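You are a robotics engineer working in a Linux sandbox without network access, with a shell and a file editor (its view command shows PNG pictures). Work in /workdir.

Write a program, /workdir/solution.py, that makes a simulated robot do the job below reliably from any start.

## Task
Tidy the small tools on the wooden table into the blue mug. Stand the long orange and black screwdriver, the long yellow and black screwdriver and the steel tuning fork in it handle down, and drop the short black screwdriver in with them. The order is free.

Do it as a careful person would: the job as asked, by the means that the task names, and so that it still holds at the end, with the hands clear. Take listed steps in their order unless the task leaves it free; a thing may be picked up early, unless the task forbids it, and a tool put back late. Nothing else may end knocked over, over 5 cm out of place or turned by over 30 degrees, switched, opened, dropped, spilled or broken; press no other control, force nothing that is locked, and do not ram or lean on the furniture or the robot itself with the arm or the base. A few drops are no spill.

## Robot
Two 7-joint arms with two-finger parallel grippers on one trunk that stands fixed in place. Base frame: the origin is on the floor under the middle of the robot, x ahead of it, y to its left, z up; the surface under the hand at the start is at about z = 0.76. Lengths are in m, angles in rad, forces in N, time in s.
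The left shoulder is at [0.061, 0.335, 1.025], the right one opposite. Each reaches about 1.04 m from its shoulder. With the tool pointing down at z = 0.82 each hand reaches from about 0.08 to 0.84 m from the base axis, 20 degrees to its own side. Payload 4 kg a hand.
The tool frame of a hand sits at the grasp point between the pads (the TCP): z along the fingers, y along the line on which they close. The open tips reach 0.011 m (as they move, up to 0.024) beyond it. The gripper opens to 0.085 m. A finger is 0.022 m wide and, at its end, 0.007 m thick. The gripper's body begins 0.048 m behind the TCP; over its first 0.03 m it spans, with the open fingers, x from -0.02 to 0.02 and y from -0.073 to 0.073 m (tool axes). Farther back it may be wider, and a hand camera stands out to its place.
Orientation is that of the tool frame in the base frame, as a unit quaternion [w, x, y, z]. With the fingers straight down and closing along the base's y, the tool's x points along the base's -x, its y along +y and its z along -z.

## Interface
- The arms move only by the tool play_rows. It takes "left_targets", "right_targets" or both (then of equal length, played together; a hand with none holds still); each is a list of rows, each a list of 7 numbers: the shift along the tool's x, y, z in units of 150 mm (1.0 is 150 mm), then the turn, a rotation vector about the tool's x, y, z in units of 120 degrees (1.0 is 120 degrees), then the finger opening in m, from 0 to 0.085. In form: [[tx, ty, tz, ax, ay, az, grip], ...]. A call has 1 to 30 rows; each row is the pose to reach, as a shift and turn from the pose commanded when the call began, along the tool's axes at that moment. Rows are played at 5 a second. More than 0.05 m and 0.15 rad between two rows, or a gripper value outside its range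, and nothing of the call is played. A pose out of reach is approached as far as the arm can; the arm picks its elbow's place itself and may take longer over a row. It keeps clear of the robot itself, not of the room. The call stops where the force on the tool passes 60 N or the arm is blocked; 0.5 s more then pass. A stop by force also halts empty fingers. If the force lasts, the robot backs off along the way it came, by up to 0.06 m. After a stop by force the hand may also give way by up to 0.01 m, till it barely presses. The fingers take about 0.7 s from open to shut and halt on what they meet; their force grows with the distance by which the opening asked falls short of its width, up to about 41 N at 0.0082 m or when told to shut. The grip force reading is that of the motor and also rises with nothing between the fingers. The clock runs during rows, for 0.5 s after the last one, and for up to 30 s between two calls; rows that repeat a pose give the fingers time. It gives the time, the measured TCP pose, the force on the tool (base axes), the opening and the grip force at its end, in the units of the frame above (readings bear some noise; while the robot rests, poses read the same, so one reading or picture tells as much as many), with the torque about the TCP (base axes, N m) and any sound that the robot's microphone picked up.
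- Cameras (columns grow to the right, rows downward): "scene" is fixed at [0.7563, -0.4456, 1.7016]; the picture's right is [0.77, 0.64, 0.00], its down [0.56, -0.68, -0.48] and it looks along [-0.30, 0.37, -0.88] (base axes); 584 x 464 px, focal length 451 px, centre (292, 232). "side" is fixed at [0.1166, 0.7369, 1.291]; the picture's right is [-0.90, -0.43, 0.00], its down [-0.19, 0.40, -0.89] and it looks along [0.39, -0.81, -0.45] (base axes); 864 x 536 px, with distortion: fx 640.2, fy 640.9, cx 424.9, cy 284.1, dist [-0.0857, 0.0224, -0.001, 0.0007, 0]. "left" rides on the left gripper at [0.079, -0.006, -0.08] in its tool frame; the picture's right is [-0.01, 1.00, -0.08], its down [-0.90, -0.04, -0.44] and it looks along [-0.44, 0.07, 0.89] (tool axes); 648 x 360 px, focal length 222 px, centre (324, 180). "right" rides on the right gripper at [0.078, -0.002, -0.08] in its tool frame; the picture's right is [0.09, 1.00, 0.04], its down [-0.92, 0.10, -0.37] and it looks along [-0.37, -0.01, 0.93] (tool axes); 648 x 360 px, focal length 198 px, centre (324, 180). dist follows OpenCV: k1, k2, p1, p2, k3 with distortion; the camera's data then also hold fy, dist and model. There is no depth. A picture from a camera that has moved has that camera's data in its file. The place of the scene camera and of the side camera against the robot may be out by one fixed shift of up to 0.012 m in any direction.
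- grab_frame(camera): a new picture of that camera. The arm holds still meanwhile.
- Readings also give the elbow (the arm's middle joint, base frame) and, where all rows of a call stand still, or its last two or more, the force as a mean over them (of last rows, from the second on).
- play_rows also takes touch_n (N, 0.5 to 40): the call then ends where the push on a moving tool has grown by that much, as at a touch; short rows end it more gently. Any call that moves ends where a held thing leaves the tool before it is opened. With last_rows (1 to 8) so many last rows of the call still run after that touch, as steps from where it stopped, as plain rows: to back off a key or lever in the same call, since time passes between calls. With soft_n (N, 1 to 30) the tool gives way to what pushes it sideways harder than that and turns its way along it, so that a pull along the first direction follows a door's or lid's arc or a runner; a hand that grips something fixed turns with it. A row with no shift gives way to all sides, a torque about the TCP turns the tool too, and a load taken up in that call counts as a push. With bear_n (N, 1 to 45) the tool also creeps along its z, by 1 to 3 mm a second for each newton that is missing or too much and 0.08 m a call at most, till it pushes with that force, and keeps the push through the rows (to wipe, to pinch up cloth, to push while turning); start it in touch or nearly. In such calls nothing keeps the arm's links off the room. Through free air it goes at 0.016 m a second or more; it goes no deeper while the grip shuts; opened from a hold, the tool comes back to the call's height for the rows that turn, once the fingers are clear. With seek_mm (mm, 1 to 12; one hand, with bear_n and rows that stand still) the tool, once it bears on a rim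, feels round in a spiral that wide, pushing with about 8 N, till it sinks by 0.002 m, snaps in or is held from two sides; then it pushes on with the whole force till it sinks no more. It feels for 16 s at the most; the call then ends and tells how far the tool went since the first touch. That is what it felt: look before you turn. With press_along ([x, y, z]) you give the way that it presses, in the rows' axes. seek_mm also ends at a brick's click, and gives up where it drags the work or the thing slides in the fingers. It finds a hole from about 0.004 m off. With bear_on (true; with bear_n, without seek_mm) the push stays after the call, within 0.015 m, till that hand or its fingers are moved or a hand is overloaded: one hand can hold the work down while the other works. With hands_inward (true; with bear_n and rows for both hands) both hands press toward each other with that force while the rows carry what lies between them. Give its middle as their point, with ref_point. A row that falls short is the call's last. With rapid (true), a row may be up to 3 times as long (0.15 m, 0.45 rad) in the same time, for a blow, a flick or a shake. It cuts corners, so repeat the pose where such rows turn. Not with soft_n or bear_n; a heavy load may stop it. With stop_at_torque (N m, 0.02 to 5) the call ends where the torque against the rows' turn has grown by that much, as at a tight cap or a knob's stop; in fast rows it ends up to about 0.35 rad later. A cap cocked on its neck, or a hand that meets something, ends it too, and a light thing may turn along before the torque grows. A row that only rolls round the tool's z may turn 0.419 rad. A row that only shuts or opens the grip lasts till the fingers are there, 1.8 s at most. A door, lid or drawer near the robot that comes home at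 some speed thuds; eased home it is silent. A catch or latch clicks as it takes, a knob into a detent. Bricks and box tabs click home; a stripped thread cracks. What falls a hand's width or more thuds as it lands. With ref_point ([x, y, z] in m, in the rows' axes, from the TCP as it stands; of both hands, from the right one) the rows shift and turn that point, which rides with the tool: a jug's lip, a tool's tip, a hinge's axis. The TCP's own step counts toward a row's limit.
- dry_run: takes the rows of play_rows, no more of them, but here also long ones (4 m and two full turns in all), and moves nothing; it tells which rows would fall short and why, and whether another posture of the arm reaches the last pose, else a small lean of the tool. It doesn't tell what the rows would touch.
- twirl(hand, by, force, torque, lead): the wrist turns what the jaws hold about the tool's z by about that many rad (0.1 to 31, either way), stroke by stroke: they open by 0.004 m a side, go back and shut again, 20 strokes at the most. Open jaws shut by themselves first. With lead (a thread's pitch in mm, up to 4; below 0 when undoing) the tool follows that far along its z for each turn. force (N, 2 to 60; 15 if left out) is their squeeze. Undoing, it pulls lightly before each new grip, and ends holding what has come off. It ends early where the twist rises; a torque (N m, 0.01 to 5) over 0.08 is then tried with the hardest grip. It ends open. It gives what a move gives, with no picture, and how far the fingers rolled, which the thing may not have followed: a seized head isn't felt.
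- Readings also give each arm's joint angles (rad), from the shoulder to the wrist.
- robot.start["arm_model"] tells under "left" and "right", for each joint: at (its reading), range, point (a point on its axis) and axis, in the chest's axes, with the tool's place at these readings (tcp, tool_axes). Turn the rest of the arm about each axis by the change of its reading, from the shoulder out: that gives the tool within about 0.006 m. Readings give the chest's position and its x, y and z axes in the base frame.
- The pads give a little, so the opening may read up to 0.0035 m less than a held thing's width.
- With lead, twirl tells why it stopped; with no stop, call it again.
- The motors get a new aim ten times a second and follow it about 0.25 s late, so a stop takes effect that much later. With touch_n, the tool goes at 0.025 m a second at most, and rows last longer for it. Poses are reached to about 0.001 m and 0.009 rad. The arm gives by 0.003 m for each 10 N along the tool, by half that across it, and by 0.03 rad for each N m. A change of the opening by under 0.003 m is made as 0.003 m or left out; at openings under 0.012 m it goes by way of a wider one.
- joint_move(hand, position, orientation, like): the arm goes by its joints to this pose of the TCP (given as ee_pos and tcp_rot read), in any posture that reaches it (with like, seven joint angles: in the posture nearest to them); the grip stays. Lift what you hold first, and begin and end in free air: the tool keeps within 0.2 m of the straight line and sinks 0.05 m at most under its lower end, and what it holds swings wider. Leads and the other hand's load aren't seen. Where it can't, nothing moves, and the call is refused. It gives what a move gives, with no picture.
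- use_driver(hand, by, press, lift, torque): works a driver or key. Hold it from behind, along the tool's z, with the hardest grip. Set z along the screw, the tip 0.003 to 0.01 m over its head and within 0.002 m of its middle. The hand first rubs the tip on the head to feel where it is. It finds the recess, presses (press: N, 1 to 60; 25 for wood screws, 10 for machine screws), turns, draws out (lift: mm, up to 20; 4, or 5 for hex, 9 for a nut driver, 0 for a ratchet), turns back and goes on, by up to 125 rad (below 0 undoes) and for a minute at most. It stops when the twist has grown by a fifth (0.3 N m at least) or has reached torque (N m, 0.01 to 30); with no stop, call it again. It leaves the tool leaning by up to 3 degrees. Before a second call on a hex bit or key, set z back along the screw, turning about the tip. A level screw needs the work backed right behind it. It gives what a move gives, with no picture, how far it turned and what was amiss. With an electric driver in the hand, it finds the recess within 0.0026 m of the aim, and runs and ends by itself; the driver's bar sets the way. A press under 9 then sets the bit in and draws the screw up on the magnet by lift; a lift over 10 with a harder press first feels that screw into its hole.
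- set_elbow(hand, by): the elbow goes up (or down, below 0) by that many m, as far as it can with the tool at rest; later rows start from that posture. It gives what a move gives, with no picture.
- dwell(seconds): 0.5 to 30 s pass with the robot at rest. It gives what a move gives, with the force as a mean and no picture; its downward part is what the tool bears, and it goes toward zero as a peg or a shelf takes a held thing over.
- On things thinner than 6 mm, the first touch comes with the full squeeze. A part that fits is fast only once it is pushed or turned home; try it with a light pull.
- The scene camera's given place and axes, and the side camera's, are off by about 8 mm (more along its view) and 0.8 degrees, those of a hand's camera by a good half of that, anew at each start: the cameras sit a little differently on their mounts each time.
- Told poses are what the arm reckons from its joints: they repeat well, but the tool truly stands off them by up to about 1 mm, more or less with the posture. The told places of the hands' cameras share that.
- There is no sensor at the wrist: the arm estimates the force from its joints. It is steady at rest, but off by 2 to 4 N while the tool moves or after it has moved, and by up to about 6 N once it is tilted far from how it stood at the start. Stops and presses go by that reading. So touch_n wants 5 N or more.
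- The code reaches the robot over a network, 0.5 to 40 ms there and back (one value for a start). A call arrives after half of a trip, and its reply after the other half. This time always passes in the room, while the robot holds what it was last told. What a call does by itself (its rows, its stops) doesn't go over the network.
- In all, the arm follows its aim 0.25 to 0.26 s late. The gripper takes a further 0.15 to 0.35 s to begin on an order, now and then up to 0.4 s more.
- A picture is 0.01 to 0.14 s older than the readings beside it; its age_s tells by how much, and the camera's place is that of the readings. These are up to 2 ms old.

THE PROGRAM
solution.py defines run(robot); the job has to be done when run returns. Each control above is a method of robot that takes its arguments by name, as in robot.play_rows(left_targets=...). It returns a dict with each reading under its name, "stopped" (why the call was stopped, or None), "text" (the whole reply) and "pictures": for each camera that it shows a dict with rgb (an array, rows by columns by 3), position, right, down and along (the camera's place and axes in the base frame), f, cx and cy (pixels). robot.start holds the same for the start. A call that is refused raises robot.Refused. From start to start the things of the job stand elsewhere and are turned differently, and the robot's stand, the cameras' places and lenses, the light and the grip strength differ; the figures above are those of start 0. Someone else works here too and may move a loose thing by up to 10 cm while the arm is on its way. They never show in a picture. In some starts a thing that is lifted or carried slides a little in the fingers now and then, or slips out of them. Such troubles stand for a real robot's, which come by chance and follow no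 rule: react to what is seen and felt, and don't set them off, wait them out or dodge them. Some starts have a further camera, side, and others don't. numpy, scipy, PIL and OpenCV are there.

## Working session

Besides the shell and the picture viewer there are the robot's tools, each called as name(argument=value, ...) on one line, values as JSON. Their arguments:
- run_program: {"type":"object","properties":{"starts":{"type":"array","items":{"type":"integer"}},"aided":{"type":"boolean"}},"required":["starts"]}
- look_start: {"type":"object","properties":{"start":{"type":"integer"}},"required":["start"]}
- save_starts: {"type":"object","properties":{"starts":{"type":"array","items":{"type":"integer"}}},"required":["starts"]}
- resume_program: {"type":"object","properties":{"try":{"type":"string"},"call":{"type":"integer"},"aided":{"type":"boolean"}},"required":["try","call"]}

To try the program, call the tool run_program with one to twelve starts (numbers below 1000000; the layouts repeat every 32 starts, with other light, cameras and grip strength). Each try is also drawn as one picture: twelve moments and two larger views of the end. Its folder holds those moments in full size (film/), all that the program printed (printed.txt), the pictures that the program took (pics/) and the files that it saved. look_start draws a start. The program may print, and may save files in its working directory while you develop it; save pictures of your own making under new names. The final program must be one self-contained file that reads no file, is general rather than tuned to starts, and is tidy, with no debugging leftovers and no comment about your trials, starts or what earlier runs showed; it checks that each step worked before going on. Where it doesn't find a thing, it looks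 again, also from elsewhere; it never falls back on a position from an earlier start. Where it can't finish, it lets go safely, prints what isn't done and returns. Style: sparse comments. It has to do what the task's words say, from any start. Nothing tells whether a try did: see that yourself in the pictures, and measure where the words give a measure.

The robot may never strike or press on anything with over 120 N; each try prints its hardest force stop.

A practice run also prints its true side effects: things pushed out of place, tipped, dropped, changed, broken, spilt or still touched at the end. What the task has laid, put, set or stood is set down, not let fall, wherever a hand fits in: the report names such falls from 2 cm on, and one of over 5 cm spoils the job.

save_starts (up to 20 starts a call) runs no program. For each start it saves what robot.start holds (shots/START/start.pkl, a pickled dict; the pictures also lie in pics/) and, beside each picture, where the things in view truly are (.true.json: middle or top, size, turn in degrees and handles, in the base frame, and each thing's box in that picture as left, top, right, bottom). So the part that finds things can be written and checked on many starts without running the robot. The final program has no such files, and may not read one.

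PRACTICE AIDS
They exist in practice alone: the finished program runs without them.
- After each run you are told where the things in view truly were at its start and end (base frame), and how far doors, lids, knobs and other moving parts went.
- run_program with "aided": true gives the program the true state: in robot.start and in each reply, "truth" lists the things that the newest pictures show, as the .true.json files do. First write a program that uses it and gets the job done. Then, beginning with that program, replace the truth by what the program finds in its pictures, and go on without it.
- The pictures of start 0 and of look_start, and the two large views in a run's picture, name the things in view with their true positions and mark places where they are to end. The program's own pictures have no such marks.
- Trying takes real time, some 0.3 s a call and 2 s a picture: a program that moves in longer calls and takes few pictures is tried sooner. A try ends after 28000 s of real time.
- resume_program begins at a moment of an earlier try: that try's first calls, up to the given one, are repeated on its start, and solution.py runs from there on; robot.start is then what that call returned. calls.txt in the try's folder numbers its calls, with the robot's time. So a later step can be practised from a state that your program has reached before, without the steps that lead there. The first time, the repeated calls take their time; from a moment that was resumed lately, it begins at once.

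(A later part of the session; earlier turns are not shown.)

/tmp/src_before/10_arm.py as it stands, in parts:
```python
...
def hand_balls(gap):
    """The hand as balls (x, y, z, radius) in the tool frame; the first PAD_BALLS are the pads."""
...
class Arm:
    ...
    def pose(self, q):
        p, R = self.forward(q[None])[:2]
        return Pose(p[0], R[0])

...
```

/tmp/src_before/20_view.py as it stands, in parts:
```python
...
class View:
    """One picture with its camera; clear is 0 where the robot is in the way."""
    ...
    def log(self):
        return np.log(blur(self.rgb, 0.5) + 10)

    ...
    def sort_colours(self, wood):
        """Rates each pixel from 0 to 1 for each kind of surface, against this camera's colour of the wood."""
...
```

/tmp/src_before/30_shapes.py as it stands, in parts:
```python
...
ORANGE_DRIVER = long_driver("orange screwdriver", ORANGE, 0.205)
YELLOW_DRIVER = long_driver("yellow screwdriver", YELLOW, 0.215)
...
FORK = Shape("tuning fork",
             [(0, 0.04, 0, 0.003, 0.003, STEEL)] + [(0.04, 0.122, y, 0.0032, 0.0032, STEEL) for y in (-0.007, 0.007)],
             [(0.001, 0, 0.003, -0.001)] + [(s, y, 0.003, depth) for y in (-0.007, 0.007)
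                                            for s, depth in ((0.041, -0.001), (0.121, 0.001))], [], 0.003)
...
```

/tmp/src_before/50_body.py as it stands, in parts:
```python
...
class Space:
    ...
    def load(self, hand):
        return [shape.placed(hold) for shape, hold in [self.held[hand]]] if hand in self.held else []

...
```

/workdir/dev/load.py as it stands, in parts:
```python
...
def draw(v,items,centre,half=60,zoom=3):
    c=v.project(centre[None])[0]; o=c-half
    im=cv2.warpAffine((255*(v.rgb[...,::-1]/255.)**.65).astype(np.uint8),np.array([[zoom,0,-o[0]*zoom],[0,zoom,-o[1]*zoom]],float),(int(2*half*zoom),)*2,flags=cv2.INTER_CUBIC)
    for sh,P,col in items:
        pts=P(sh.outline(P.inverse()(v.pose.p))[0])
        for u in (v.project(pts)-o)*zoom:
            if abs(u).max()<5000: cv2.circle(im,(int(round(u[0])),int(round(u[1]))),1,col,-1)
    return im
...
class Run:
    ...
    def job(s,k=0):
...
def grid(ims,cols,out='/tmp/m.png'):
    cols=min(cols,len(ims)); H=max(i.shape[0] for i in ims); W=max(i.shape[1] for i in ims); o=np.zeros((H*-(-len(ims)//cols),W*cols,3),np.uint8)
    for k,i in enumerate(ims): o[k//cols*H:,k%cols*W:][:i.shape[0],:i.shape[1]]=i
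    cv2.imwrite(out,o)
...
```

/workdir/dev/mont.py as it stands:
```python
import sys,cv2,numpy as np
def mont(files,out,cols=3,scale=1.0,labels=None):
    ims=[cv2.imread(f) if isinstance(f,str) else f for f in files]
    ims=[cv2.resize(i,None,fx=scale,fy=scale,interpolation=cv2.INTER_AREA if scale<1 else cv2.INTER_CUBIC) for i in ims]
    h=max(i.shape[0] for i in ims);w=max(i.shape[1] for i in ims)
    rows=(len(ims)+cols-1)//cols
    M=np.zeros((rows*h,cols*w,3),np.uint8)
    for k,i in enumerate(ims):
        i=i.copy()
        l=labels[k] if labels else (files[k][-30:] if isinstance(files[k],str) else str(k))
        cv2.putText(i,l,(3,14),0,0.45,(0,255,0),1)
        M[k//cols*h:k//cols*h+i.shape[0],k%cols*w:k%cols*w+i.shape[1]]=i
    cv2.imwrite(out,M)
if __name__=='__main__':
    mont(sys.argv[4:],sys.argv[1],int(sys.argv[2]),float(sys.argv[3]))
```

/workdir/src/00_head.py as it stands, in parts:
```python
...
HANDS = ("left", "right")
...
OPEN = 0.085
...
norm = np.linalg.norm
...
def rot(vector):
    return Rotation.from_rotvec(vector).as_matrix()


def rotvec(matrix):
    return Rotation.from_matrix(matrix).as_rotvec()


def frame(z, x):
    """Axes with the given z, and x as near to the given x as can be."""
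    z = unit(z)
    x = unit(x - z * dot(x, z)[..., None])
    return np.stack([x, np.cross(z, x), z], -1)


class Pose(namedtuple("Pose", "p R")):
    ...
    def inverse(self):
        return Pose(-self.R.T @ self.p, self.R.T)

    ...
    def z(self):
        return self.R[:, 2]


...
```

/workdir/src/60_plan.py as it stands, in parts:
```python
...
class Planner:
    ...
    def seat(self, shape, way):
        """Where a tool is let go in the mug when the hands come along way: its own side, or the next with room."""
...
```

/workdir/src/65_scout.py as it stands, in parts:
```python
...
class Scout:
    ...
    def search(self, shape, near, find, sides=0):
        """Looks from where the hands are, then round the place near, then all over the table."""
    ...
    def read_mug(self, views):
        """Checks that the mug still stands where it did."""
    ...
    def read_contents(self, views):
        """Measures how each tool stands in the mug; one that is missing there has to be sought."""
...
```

View /tmp/m.png

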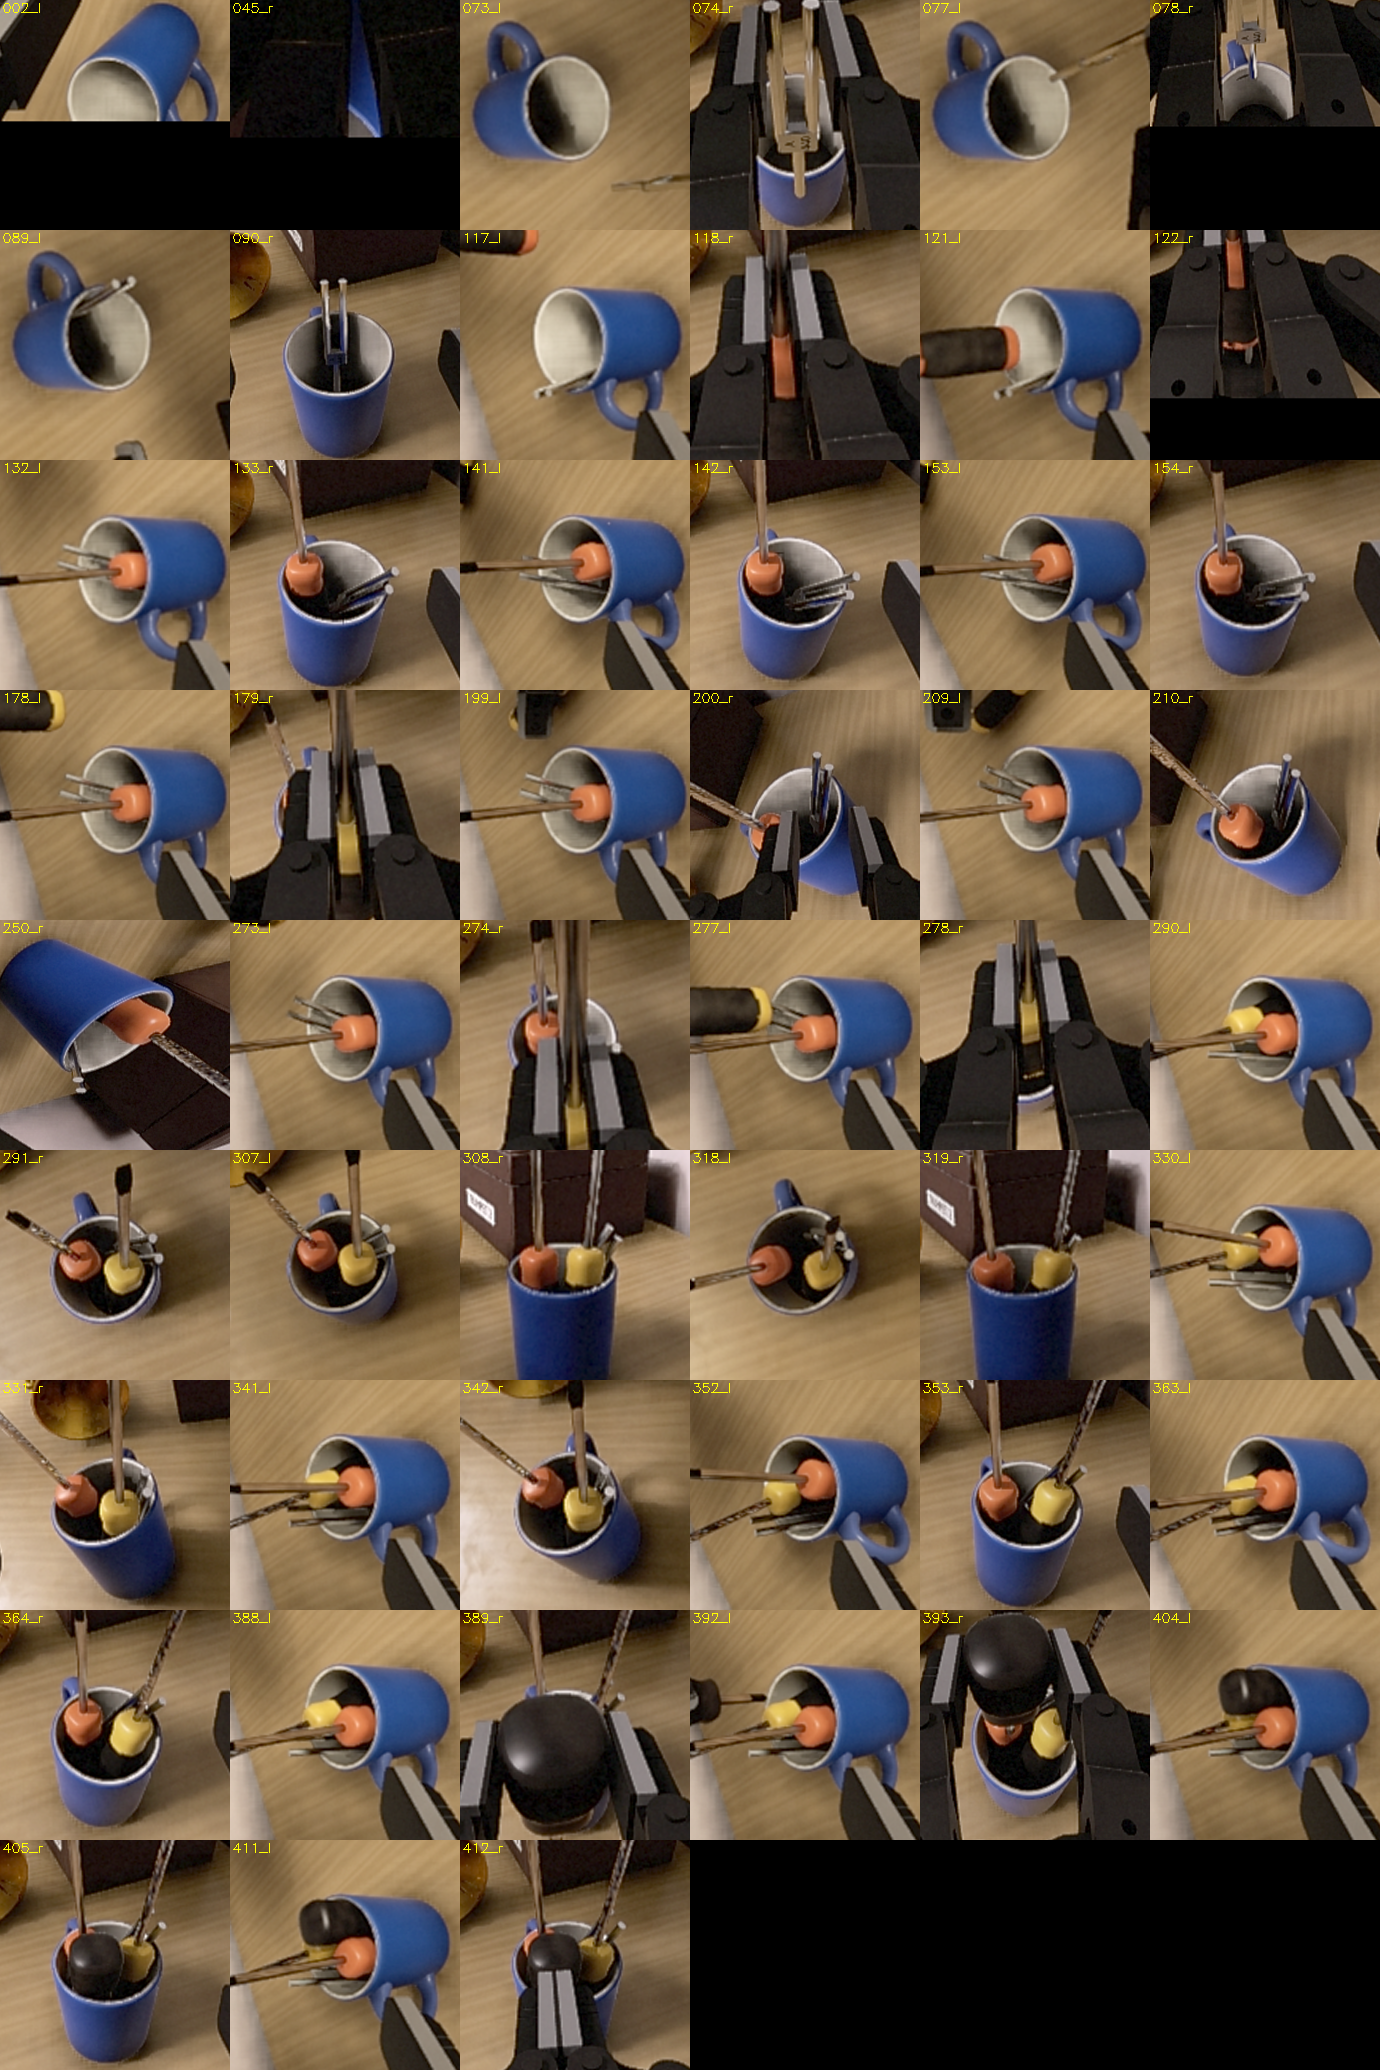

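```bash
cd /workdir; cat > dev/t_454.py <<'EOF'
exec(open('/workdir/dev/load.py').read())
r=Run('046_start454'); j=r.job(0); sp=j.space; st=r.states[0]; sp.lying={}
def pv(name,run='045_start454'):
    d=f'/workdir/runs/{run}/pics/'+name; cam=name.split('_')[1]; m=json.load(open(d+'.json')); m['rgb']=cv2.imread(d+'.png')[...,::-1]
    b=np.array([[0,0,3.,.01]])
    if cam in HANDS:
        H=Pose(np.array(m['position']),rot(rotvec(np.column_stack([m[k] for k in ('right','down','along')]))))@j.scout.mounts[cam].inverse(); hb=hand_balls(OPEN); b=np.c_[H(hb[:,:3]),hb[:,3]]
    v=View(cam,m,b,Pose(*st['offsets'][cam])); v.sort_colours(st['woods'][cam]); v.ident=name; return v
R=frame(Z,j.way); ims=[]
def check(tag,job,shape,found,views,guess):
    if tag=='standing': print('   ',shape.name[:6],'q %.2f seen %.2f'%found[1:],((found.pose(np.outer([0,.04,.09],Z))-sp.mug)@R*1000).round().astype(int).tolist(),'tilt',round(np.degrees(np.arccos(abs(found.pose.z[2])))),'y',(found.pose.R[:,1]@R).round(2))
    else: print('    mug',sp.mug,round(found.quality,2))
for n,add in ((89,FORK),(117,None),(132,ORANGE_DRIVER),(141,None),(153,None),(209,None),(290,YELLOW_DRIVER),(318,None),(341,None),(363,None)):
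    if add: sp.standing[add]=j.planner.seat(add,j.way)
    V=[pv(f'{n:03d}_left'),pv(f'{n+1:03d}_right')][:1 if n==117 else 2]; print(n)
    j.scout.read_mug(V); j.scout.read_contents(V); j.scout.read_contents(V)
    if n<160:
      for v in V:
        c=sp.mug+.08*Z; h=.075*v.f[0]/norm(v.pose.p-c); ims.append(cv2.resize(draw(v,[(FORK,sp.standing[FORK],(0,255,0))],c,h,140/h),(280,280)))
grid(ims,5)
EOF
python3 dev/t_454.py; for f in runs/02[345]*/log.txt runs/03[0-9]*/log.txt runs/04*/log.txt; do awk '/TRUE mug/ && /tuni/ && !/cros|flat/ {l=$0} /TRUE mug/ && /tuni/ && /cros/ && !/flat/ {m=$0} END {sub(/.*tuni/,"",l); sub(/.*\| cros/,"",m); if (l) print l, " -> ", m}' $f | sed "s|^|$(dirname $f | cut -c6-) |"; done | cut -c1-120
```

```text
89
    mug [0.572 0.171 0.765] 0.84
    tuning q 0.82 seen 1.06 [[18, 1, 8], [24, 1, 47], [31, 1, 97]] tilt 8 y [ 0.07 -1.   -0.02]
    tuning q 0.82 seen 1.06 [[18, 1, 8], [24, 1, 47], [32, 1, 97]] tilt 9 y [ 0.09 -1.   -0.02]
117
    mug [0.572 0.17  0.765] 0.97
    tuning q 0.66 seen 0.23 [[17, 0, 6], [24, 1, 45], [32, 2, 94]] tilt 10 y [ 0.15 -0.99 -0.01]
    tuning q 0.68 seen 0.23 [[17, -5, 6], [24, -2, 45], [32, 1, 94]] tilt 10 y [ 0.08 -1.    0.05]
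132
    mug [0.572 0.171 0.765] 0.87
    orange q 0.67 seen 0.95 [[6, 12, 5], [6, 15, 45], [6, 19, 95]] tilt 5 y [ 0.   -1.    0.08]
    tuning q 0.71 seen 0.70 [[11, -4, 5], [0, -14, 42], [-13, -27, 89]] tilt 21 y [ 0.86 -0.5   0.11]
    orange q 0.67 seen 0.95 [[6, 11, 5], [6, 15, 45], [6, 19, 95]] tilt 5 y [ 0.   -1.    0.08]
    tuning q 0.72 seen 0.69 [[11, -5, 5], [0, -15, 42], [-13, -27, 89]] tilt 22 y [ 0.85 -0.51  0.12]
141
    mug [0.568 0.172 0.765] 0.92
    orange q 0.61 seen 1.20 [[6, 13, 5], [6, 16, 45], [6, 20, 95]] tilt 4 y [ 0.   -1.    0.07]
    tuning q 0.64 seen 0.89 [[10, -7, 6], [-1, -16, 43], [-14, -27, 90]] tilt 21 y [ 0.9  -0.42  0.16]
    orange q 0.62 seen 1.20 [[4, 13, 5], [5, 16, 45], [5, 20, 95]] tilt 4 y [ 0.   -1.    0.07]
    tuning q 0.64 seen 0.94 [[13, -12, 5], [1, -19, 43], [-13, -28, 90]] tilt 20 y [ 0.89 -0.41  0.2 ]
153
    mug [0.568 0.172 0.765] 0.92
    orange q 0.58 seen 1.08 [[5, 14, 5], [5, 16, 45], [5, 18, 95]] tilt 2 y [ 0.   -1.    0.04]
    tuning q 0.64 seen 0.75 [[8, -10, 5], [-2, -18, 43], [-15, -27, 90]] tilt 19 y [ 0.86 -0.48  0.14]
    orange q 0.59 seen 1.08 [[5, 14, 5], [5, 16, 45], [5, 18, 95]] tilt 3 y [ 0.   -1.    0.05]
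    tuning q 0.63 seen 0.76 [[8, -8, 5], [-3, -16, 43], [-15, -27, 90]] tilt 19 y [ 0.86 -0.5   0.12]
209
    mug [0.567 0.173 0.765] 0.88
    orange q 0.64 seen 1.20 [[5, 16, 5], [6, 15, 45], [6, 13, 95]] tilt 2 y [-0.   -1.   -0.03]
    tuning q 0.61 seen 0.94 [[13, -11, 5], [0, -17, 43], [-17, -25, 89]] tilt 22 y [ 0.77 -0.62  0.17]
    orange q 0.64 seen 1.21 [[5, 17, 5], [6, 15, 45], [6, 13, 95]] tilt 3 y [-0.   -1.   -0.05]
    tuning q 0.63 seen 0.95 [[14, -15, 5], [0, -20, 42], [-17, -26, 89]] tilt 21 y [ 0.76 -0.62  0.2 ]
290
    mug [0.569 0.17  0.765] 0.75
    yellow q 0.68 seen 1.07 [[-21, -1, 8], [-14, -7, 47], [-5, -15, 96]] tilt 13 y [-0.01 -0.99 -0.15]
    orange q 0.68 seen 1.08 [[7, 17, 6], [7, 16, 46], [6, 16, 96]] tilt 0 y [-0. -1. -0.]
    tuning q 0.46 seen 0.51 [[10, -21, 6], [-1, -24, 44], [-15, -27, 92]] tilt 17 y [ 0.83 -0.52  0.21]
    yellow q 0.68 seen 1.11 [[-21, -2, 8], [-14, -8, 47], [-5, -15, 96]] tilt 13 y [-0.01 -0.99 -0.15]
    orange q 0.66 seen 1.08 [[6, 16, 6], [6, 16, 46], [6, 16, 96]] tilt 0 y [-0. -1.  0.]
    tuning q 0.43 seen 0.47 [[14, -21, 5], [2, -24, 43], [-14, -27, 90]] tilt 19 y [ 0.81 -0.53  0.23]
318
    mug [0.569 0.171 0.765] 0.74
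    yellow q 0.66 seen 0.95 [[-20, 0, 7], [-16, -8, 46], [-10, -19, 95]] tilt 13 y [-0.02 -0.98 -0.2 ]
    orange q 0.71 seen 0.92 [[10, 15, 6], [4, 18, 46], [-4, 23, 95]] tilt 10 y [-0.01 -1.    0.09]
    tuning q 0.73 seen 0.66 [[15, -26, 11], [11, -31, 50], [7, -36, 100]] tilt 8 y [0.93 0.36 0.13]
    yellow q 0.65 seen 1.08 [[-20, -1, 7], [-16, -9, 46], [-10, -19, 94]] tilt 13 y [-0.02 -0.98 -0.2 ]
    orange q 0.71 seen 0.92 [[9, 15, 6], [3, 18, 46], [-4, 22, 95]] tilt 10 y [-0.01 -1.    0.09]
    tuning q 0.74 seen 0.61 [[18, -22, 8], [13, -28, 47], [7, -34, 97]] tilt 10 y [0.91 0.37 0.16]
341
    mug [0.57  0.171 0.765] 0.83
    yellow q 0.70 seen 0.91 [[-21, 2, 9], [-12, -6, 47], [-2, -16, 95]] tilt 17 y [-0.02 -0.98 -0.21]
    orange q 0.75 seen 0.89 [[8, 15, 6], [6, 18, 46], [3, 21, 96]] tilt 5 y [-0.01 -1.    0.07]
    tuning q 0.62 seen 0.81 [[29, -13, 9], [25, -17, 48], [20, -24, 98]] tilt 9 y [0.55 0.82 0.16]
    yellow q 0.74 seen 0.92 [[-20, 3, 8], [-12, -6, 47], [-2, -16, 94]] tilt 17 y [-0.02 -0.98 -0.21]
    orange q 0.72 seen 0.88 [[7, 14, 6], [5, 17, 46], [3, 21, 96]] tilt 5 y [-0.01 -1.    0.08]
    tuning q 0.64 seen 0.78 [[29, -12, 7], [25, -17, 46], [20, -23, 96]] tilt 9 y [0.54 0.82 0.15]
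363
    mug [0.571 0.169 0.765] 0.86
    yellow q 0.72 seen 0.95 [[-20, 0, 9], [-12, -8, 47], [-1, -18, 95]] tilt 17 y [-0.02 -0.98 -0.2 ]
    orange q 0.59 seen 1.07 [[7, 12, 6], [8, 14, 46], [10, 16, 96]] tilt 3 y [-0.01 -1.    0.04]
    tuning q 0.65 seen 0.65 [[29, -14, 9], [23, -19, 49], [17, -24, 98]] tilt 10 y [0.36 0.92 0.14]
    yellow q 0.75 seen 0.95 [[-20, -1, 9], [-12, -8, 47], [-1, -18, 95]] tilt 17 y [-0.02 -0.98 -0.2 ]
    orange q 0.59 seen 1.08 [[8, 13, 6], [9, 14, 46], [10, 15, 96]] tilt 2 y [-0.01 -1.    0.02]
    tuning q 0.66 seen 0.64 [[29, -15, 9], [24, -19, 49], [17, -24, 98]] tilt 10 y [0.37 0.92 0.14]
023_start10  [27  1 67] 81  ->   [ 8 15 52] [  4  16 108] 93 | tuni [27 -1 67] 81
023_start11  [27  3 68] 82  ->   [ 5 12 52] [  2  13 109] 93 | tuni [27  3 68] 83
023_start14  [27  1 68] 81  ->   [ 4 15 52] [  1  16 108] 93 | tuni [27  0 68] 81
023_start15  [26  2 68] 81  ->   [ 4 14 52] [  6  10 109] 93 | tuni [27 -1 68] 82
023_start16  [25 -1 68] 80  ->   [ 3 16 52] [  0  17 108] 93 | tuni [26 -1 68] 80
023_start18  [25  1 68] 80  ->   [ 4 13 52] [  1  13 109] 93 | tuni [26  0 68] 81
023_start19  [27  1 68] 81  ->   [ 3 13 52] [ -1  14 108] 93 | tuni [27  1 68] 81
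023_start5  [26  3 68] 80  ->   [ 5 15 53] [  3  12 109] 93 | tuni [27  0 68] 81
023_start7  [27  0 67] 80  ->   [ 8 15 52] [  4  17 108] 93 | tuni [27 -1 68] 81
023_start8  [25 -8 67] 80  ->   [ 7 14 52] [  3  14 108] 93 | tuni [26 -8 68] 81
024_start10  [27  1 67] 81  ->   [ 5 14 52] [  1  15 108] 93 | tuni [27  1 67] 81
024_start12  [27  1 67] 81  ->   [ 5 14 52] [  1  14 108] 93 | tuni [27  0 67] 81
024_start17  [26  1 68] 81  ->   [ 6 14 52] [  3  14 108] 93 | tuni [27  0 68] 81
024_start18  [26  2 68] 81  ->   [ 5 14 52] [  1  13 109] 93 | tuni [26  0 68] 81
024_start32  [26  0 67] 80  ->   [ 5 14 52] [  1  15 108] 93 | tuni [26 -1 67] 81
024_start33  [26  1 68] 82  ->   [ 5 15 52] [  1  15 108] 93 | tuni [28  1 68] 82
024_start34  [26  2 68] 80  ->   [ 5 14 52] [  7  10 109] 93 | tuni [27 -2 68] 82
024_start35  [26  1 68] 80  ->   [ 4 15 53] [  0  15 109] 93 | tuni [26  0 68] 80
024_start38  [25  2 68] 79  ->   [ 5 14 52] [  2  14 109] 93 | tuni [27 -1 68] 81
024_start41  [26  0 67] 81  ->   [ 3 15 52] [ -1  14 108] 93 | tuni [26  0 67] 81
024_start45  [26  1 68] 80  ->   [ 4 14 52] [  0  14 109] 93 | tuni [26  0 68] 81
024_start8  [26  0 68] 81  ->   [ 4 14 52] [  0  15 108] 93 | tuni [27  1 68] 81
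025_start40  [26  0 67] 80  ->   [ 6 14 52] [  2  16 108] 93 | tuni [26 -1 67] 81
025_start49  [26  0 68] 81  ->   [ 7 15 52] [  2  17 108] 93 | tuni [27  0 68] 82
025_start65  [26  4 68] 82  ->   [ 3 15 52] [ -1  15 108] 93 | tuni [26  4 68] 83
025_start77  [26  2 68] 81  ->   [ 4 13 52] [  1  13 109] 93 | tuni [27 -1 68] 81
036_start323  [ 2  2 61] 88  ->   [-15  12  53] [-18  14 109] 93 | tuni [  4 -12  61] 59
036_start38  [ 3  2 59] 55  ->   [ 5 12 53] [ 19   8 108] 76 | tuni [ 3 -8 61] 89
036_start53  [ 5  0 59] 55  ->   [-4 18 52] [ -5  23 109] 93 | tuni [11 -3 62] 117 | stub [ -7 -14  78] [-18 -13  55] 67
036_start59  [ 4 -1 58] 55  ->   [-6 13 52] [-10  12 108] 93 | tuni [19  3 62] 67
037_start323  [ 4 -1 59] 55  ->   [ 2 17 53] [ -2  22 109] 92 | tuni [ 11 -11  61] 61 | stub [-13  -8  81] [-11 -11  55]
037_start38  [ 4  0 59] 55  ->   [ 6 16 52] [  2  19 109] 92 | tuni [11 -9 61] 60 | stub [-18  -4  81] [-22  -6  55] 83
037_start53  [ 5  2 59] 55  ->   [ 2 15 52] [ -2  15 108] 93 | tuni [ 5 -9 61] 82
038_start323  [ 5  1 59] 55  ->  
038_start38  [26  0 68] 80  ->   [ 4 15 52] [  1  15 109] 93 | tuni [26  0 68] 80
038_start53  [ 5  1 59] 125  ->   [-4 16 52] [ -8  17 109] 93 | tuni [13 -4 61] 121
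038_start59  [27  1 68] 81  ->   [ 5 15 52] [  1  15 108] 93 | tuni [27  1 68] 82
040_start207  [26  1 68] 81  ->   [ 8 13 52] [  4  13 109] 93 | tuni [28 -1 68] 83
041_start202  [27  1 67] 81  ->  
041_start207  [26  1 68] 80  ->   [ 6 13 52] [  2  13 109] 93 | tuni [27 -2 68] 82
041_start208  [26  0 68] 82  ->   [ 7 14 52] [  2  14 108] 93 | tuni [27 -1 68] 82
042_start202  [27  1 67] 80  ->   [ 8 14 52] [  3  14 108] 93 | tuni [27 -1 67] 81
046_start407  [26  1 68] 80  ->   [ 4 15 52] [  0  15 109] 93 | tuni [26  1 68] 80
046_start454  [27  2 68] 81  ->   [ 8 13 52] [ 12  13 109] 93 | tuni [28 -1 68] 84
```

View /tmp/m.png

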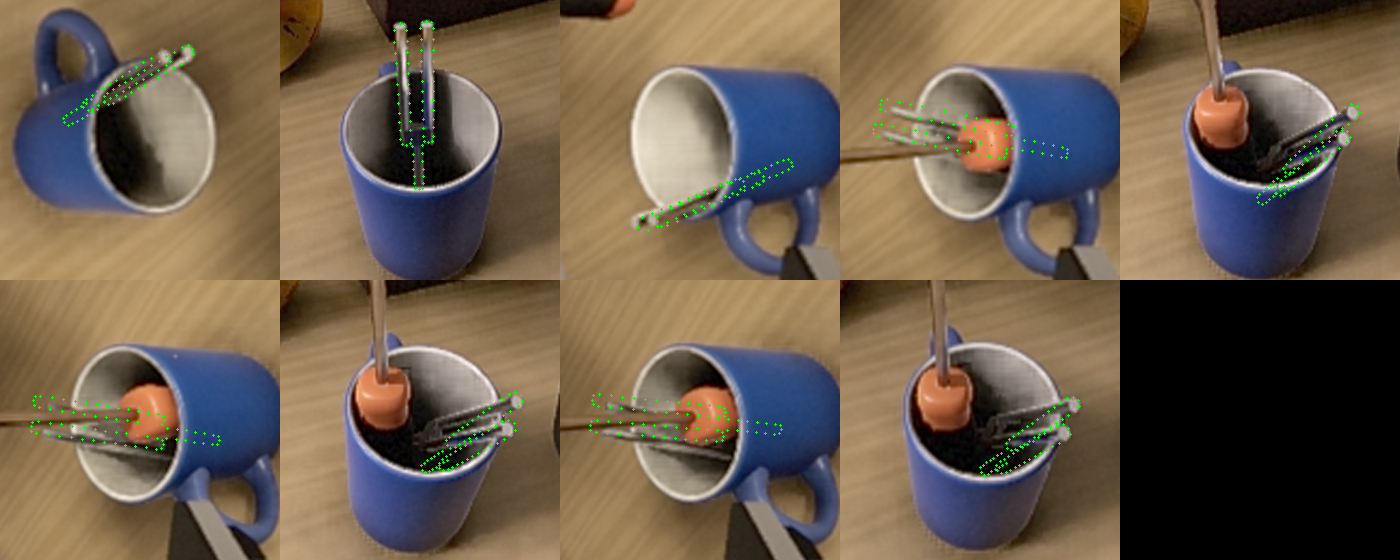

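```bash
cd /workdir; cat > dev/t_push.py <<'EOF'
import re,glob,sys
for f in sorted(sum((glob.glob(f'/workdir/runs/{a}*/log.txt') for a in sys.argv[1:]),[])):
    L=open(f).read().split('\n'); o=''; err=''; way=re.search(r'way (\S+)',open(f).read()); k=0
    for l in L:
        if 'mug mug' in l and 'ERR' in l: err=l.split('ERR')[1]
        m=re.search(r'TRUE mug \[(.*?)\] (\d+)',l)
        if m:
            k+=1; v=[int(float(x)) for x in m[1].split()]
            if k in(3,5): o+=' | err(%+.0f %+.0f) (%d,%d) tilt %s'%(*map(float,err.strip(' []').split()[:2]),v[0],v[1],m[2])
            if k in(4,6): o+=' ->(%d,%d)'%(v[0],v[1])
            last=l
    if o: s=re.search(r'stub \[.*?\] \[(.*?)\]',last); print(f.split('/')[3],way[1],o,'stub z',s and s[1].split()[-1])
EOF
python3 dev/t_push.py 023 024 025 040 041 042_start202 046; cat dev/x_slump.py; for s in 323 53; do grep -E "SETBACK|PICK|LAY|PUT|STRAIGHTEN|width|Error" runs/038_start$s/log.txt | cut -d' ' -f3- | uniq -c | head -16; done
```

```text
023_start10 15.0  | err(+0 +0) (-1,1) tilt 0 ->(-1,1) | err(-0 +0) (-2,6) tilt 2 ->(-3,6) stub z None
023_start11 45.0  | err(+2 -2) (0,0) tilt 0 ->(0,0) | err(+1 -1) (1,-1) tilt 0 ->(1,-1) stub z 56
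023_start14 30.0  | err(-0 +0) (0,0) tilt 0 ->(0,0) | err(-1 +0) (0,-1) tilt 0 ->(0,-1) stub z 54
023_start15 0.0  | err(-2 -0) (0,0) tilt 0 ->(0,0) | err(-1 -0) (0,0) tilt 0 ->(0,0) stub z 63
023_start16 15.0  | err(+1 +2) (0,1) tilt 0 ->(0,1) | err(-0 +1) (0,0) tilt 0 ->(0,0) stub z 60
023_start18 15.0  | err(+1 -2) (0,0) tilt 0 ->(0,0) | err(+1 +1) (-6,2) tilt 8 ->(-12,0) stub z 63
023_start19 0.0  | err(+0 -1) (0,0) tilt 0 ->(0,0) | err(-0 +0) (0,0) tilt 0 ->(0,0) stub z 60
023_start5 -15.0  | err(-1 +1) (-1,0) tilt 0 ->(-1,0) | err(-1 +1) (-1,0) tilt 0 ->(-1,0) stub z 70
023_start7 0.0  | err(-0 -1) (0,0) tilt 0 ->(0,0) | err(+0 -2) (0,-1) tilt 0 ->(0,-1) stub z 61
023_start8 30.0  | err(+5 -6) (-2,0) tilt 0 ->(-2,0) | err(+2 -1) (-2,0) tilt 0 ->(-2,0) stub z 55
024_start10 15.0  | err(+1 -0) (0,2) tilt 0 ->(0,2) | err(-0 -0) (0,1) tilt 0 ->(0,1) stub z 63
024_start12 90.0  | err(+0 +1) (-4,1) tilt 0 ->(-4,1) | err(+1 +1) (-4,1) tilt 0 ->(-4,1) stub z 55
024_start17 0.0  | err(+1 +0) (0,1) tilt 0 ->(-1,2) | err(+1 +0) (-1,2) tilt 0 ->(-1,2) stub z 58
024_start18 15.0  | err(+0 -1) (-1,0) tilt 0 ->(-1,1) | err(+2 +1) (-1,1) tilt 0 ->(-1,1) stub z 67
024_start32 75.0  | err(+1 -1) (0,0) tilt 0 ->(0,0) | err(+1 -0) (2,-2) tilt 5 ->(3,-6) stub z 69
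024_start33 15.0  | err(-1 -0) (0,5) tilt 1 ->(0,5) | err(+0 -0) (0,5) tilt 0 ->(0,5) stub z 59
024_start34 0.0  | err(+1 +1) (2,3) tilt 0 ->(2,3) | err(+0 +2) (2,3) tilt 0 ->(2,3) stub z 67
024_start35 75.0  | err(-0 +0) (-2,1) tilt 0 ->(-2,1) | err(+1 -2) (-1,0) tilt 0 ->(-1,0) stub z 63
024_start38 75.0  | err(-0 -1) (0,0) tilt 0 ->(-1,0) | err(+0 -1) (0,-1) tilt 0 ->(0,-1) stub z 69
024_start41 90.0  | err(+2 -2) (0,0) tilt 0 ->(0,0) | err(+2 -2) (1,-1) tilt 0 ->(1,-1) stub z 55
024_start45 0.0  | err(+0 -0) (1,2) tilt 0 ->(1,3) | err(+1 -1) (1,3) tilt 0 ->(1,3) stub z 56
024_start8 15.0  | err(-0 +0) (1,3) tilt 1 ->(1,2) | err(+0 -0) (1,1) tilt 0 ->(1,1) stub z 59
025_start40 30.0  | err(-0 -2) (0,1) tilt 0 ->(0,1) | err(+1 -1) (0,1) tilt 1 ->(0,1) stub z 55
025_start49 0.0  | err(+1 -1) (0,1) tilt 1 ->(0,1) | err(+2 +0) (0,5) tilt 1 ->(-1,4) stub z 63
025_start65 15.0  | err(+1 -0) (1,2) tilt 0 ->(1,3) | err(+0 +0) (2,4) tilt 0 ->(2,4) stub z 60
025_start77 0.0  | err(-0 -0) (0,1) tilt 0 ->(0,3) | err(+1 +0) (0,3) tilt 0 ->(0,3) stub z 58
040_start207 0.0  | err(+1 -1) (0,0) tilt 0 ->(0,1) | err(+1 -1) (3,3) tilt 3 ->(1,2) stub z 67
041_start202 15.0  | err(-0 +1) (-1,3) tilt 0 ->(-1,3) stub z None
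041_start207 0.0  | err(+0 -1) (1,3) tilt 0 ->(1,3) | err(-0 -1) (1,3) tilt 1 ->(1,4) stub z 56
041_start208 15.0  | err(+0 -0) (0,2) tilt 1 ->(-2,2) | err(+1 +1) (-2,3) tilt 0 ->(-2,3) stub z 56
042_start202 15.0  | err(+0 +1) (-1,3) tilt 0 ->(-1,4) | err(+0 -0) (1,5) tilt 3 ->(-1,4) stub z 63
046_start407 15.0  | err(-0 -1) (0,1) tilt 0 ->(0,2) | err(+2 -1) (0,2) tilt 0 ->(0,2) stub z 56
046_start454 75.0  | err(-2 +1) (-5,2) tilt 1 ->(-5,1) | err(-0 +0) (-7,5) tilt 4 ->(-4,3) stub z 65

_let_go = Job.let_go
def let_go(self, hand):
    shape, hold = self.space.held[hand]
    if shape is FORK and not self.straightened[shape]:
        k = int(self.space.mug[0] * 1e5) % 3; out = turns(Z, rad((0, 25, -25)[k])) @ self.way
        self.ease(hand, Pose(self.space.mug + Z * 0.009 - 0.008 * out, frame(Z + 0.2 * out, -self.way)))
    _let_go(self, hand)
Job.let_go = let_go
      1 PICK tuning fork right 2.42 [-1.  0.  0.]
      1 width 0.02
      1 PUT tuning fork
      1 STRAIGHTEN tuning fork
      1 width 0.02 [ 0.     -0.0001 -0.0001]
      1 LAY tuning fork [0.42   0.22   0.7599]
      1 SETBACK the tuning fork had to be laid down again
      1 PICK tuning fork right 2.06 [-1.  0.  0.]
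      1 SETBACK the tuning fork is not where it was
      1 PICK tuning fork right 3.73 [-1.  0.  0.]
      1 SETBACK the tuning fork is not where it was
      1 PICK tuning fork right 3.77 [-1.  0.  0.]
      1 SETBACK the tuning fork is not where it was
      1 PICK tuning fork right 3.81 [-1.  0.  0.]
      1 SETBACK the tuning fork is not where it was
      1 PICK tuning fork right 3.83 [-1.  0.  0.]
      1 PICK tuning fork left 1.69 [-1.  0.  0.]
      1 width 0.02
      1 PUT tuning fork
      1 SETBACK stopped (left hand): the held thing left the tool; the commanded pose is now the measured one
      1 SETBACK the tuning fork slipped out of the fingers
      1 PICK tuning fork left 1.71 [-1.  0.  0.]
      1 width 0.02
      1 SETBACK stopped in row 3 (left hand): the held thing left the tool; the commanded pose is now the measured one
      1 SETBACK the tuning fork slipped out of the fingers
      1 PICK tuning fork left 2.29 [-0.9848  0.     -0.1736]
      1 width 0.02
      1 SETBACK stopped in row 6 (left hand): the held thing left the tool; the commanded pose is now the measured one
      1 SETBACK the tuning fork slipped out of the fingers
      1 PICK tuning fork left 1.71 [-1.  0.  0.]
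      1 width 0.02
      1 PUT tuning fork
```

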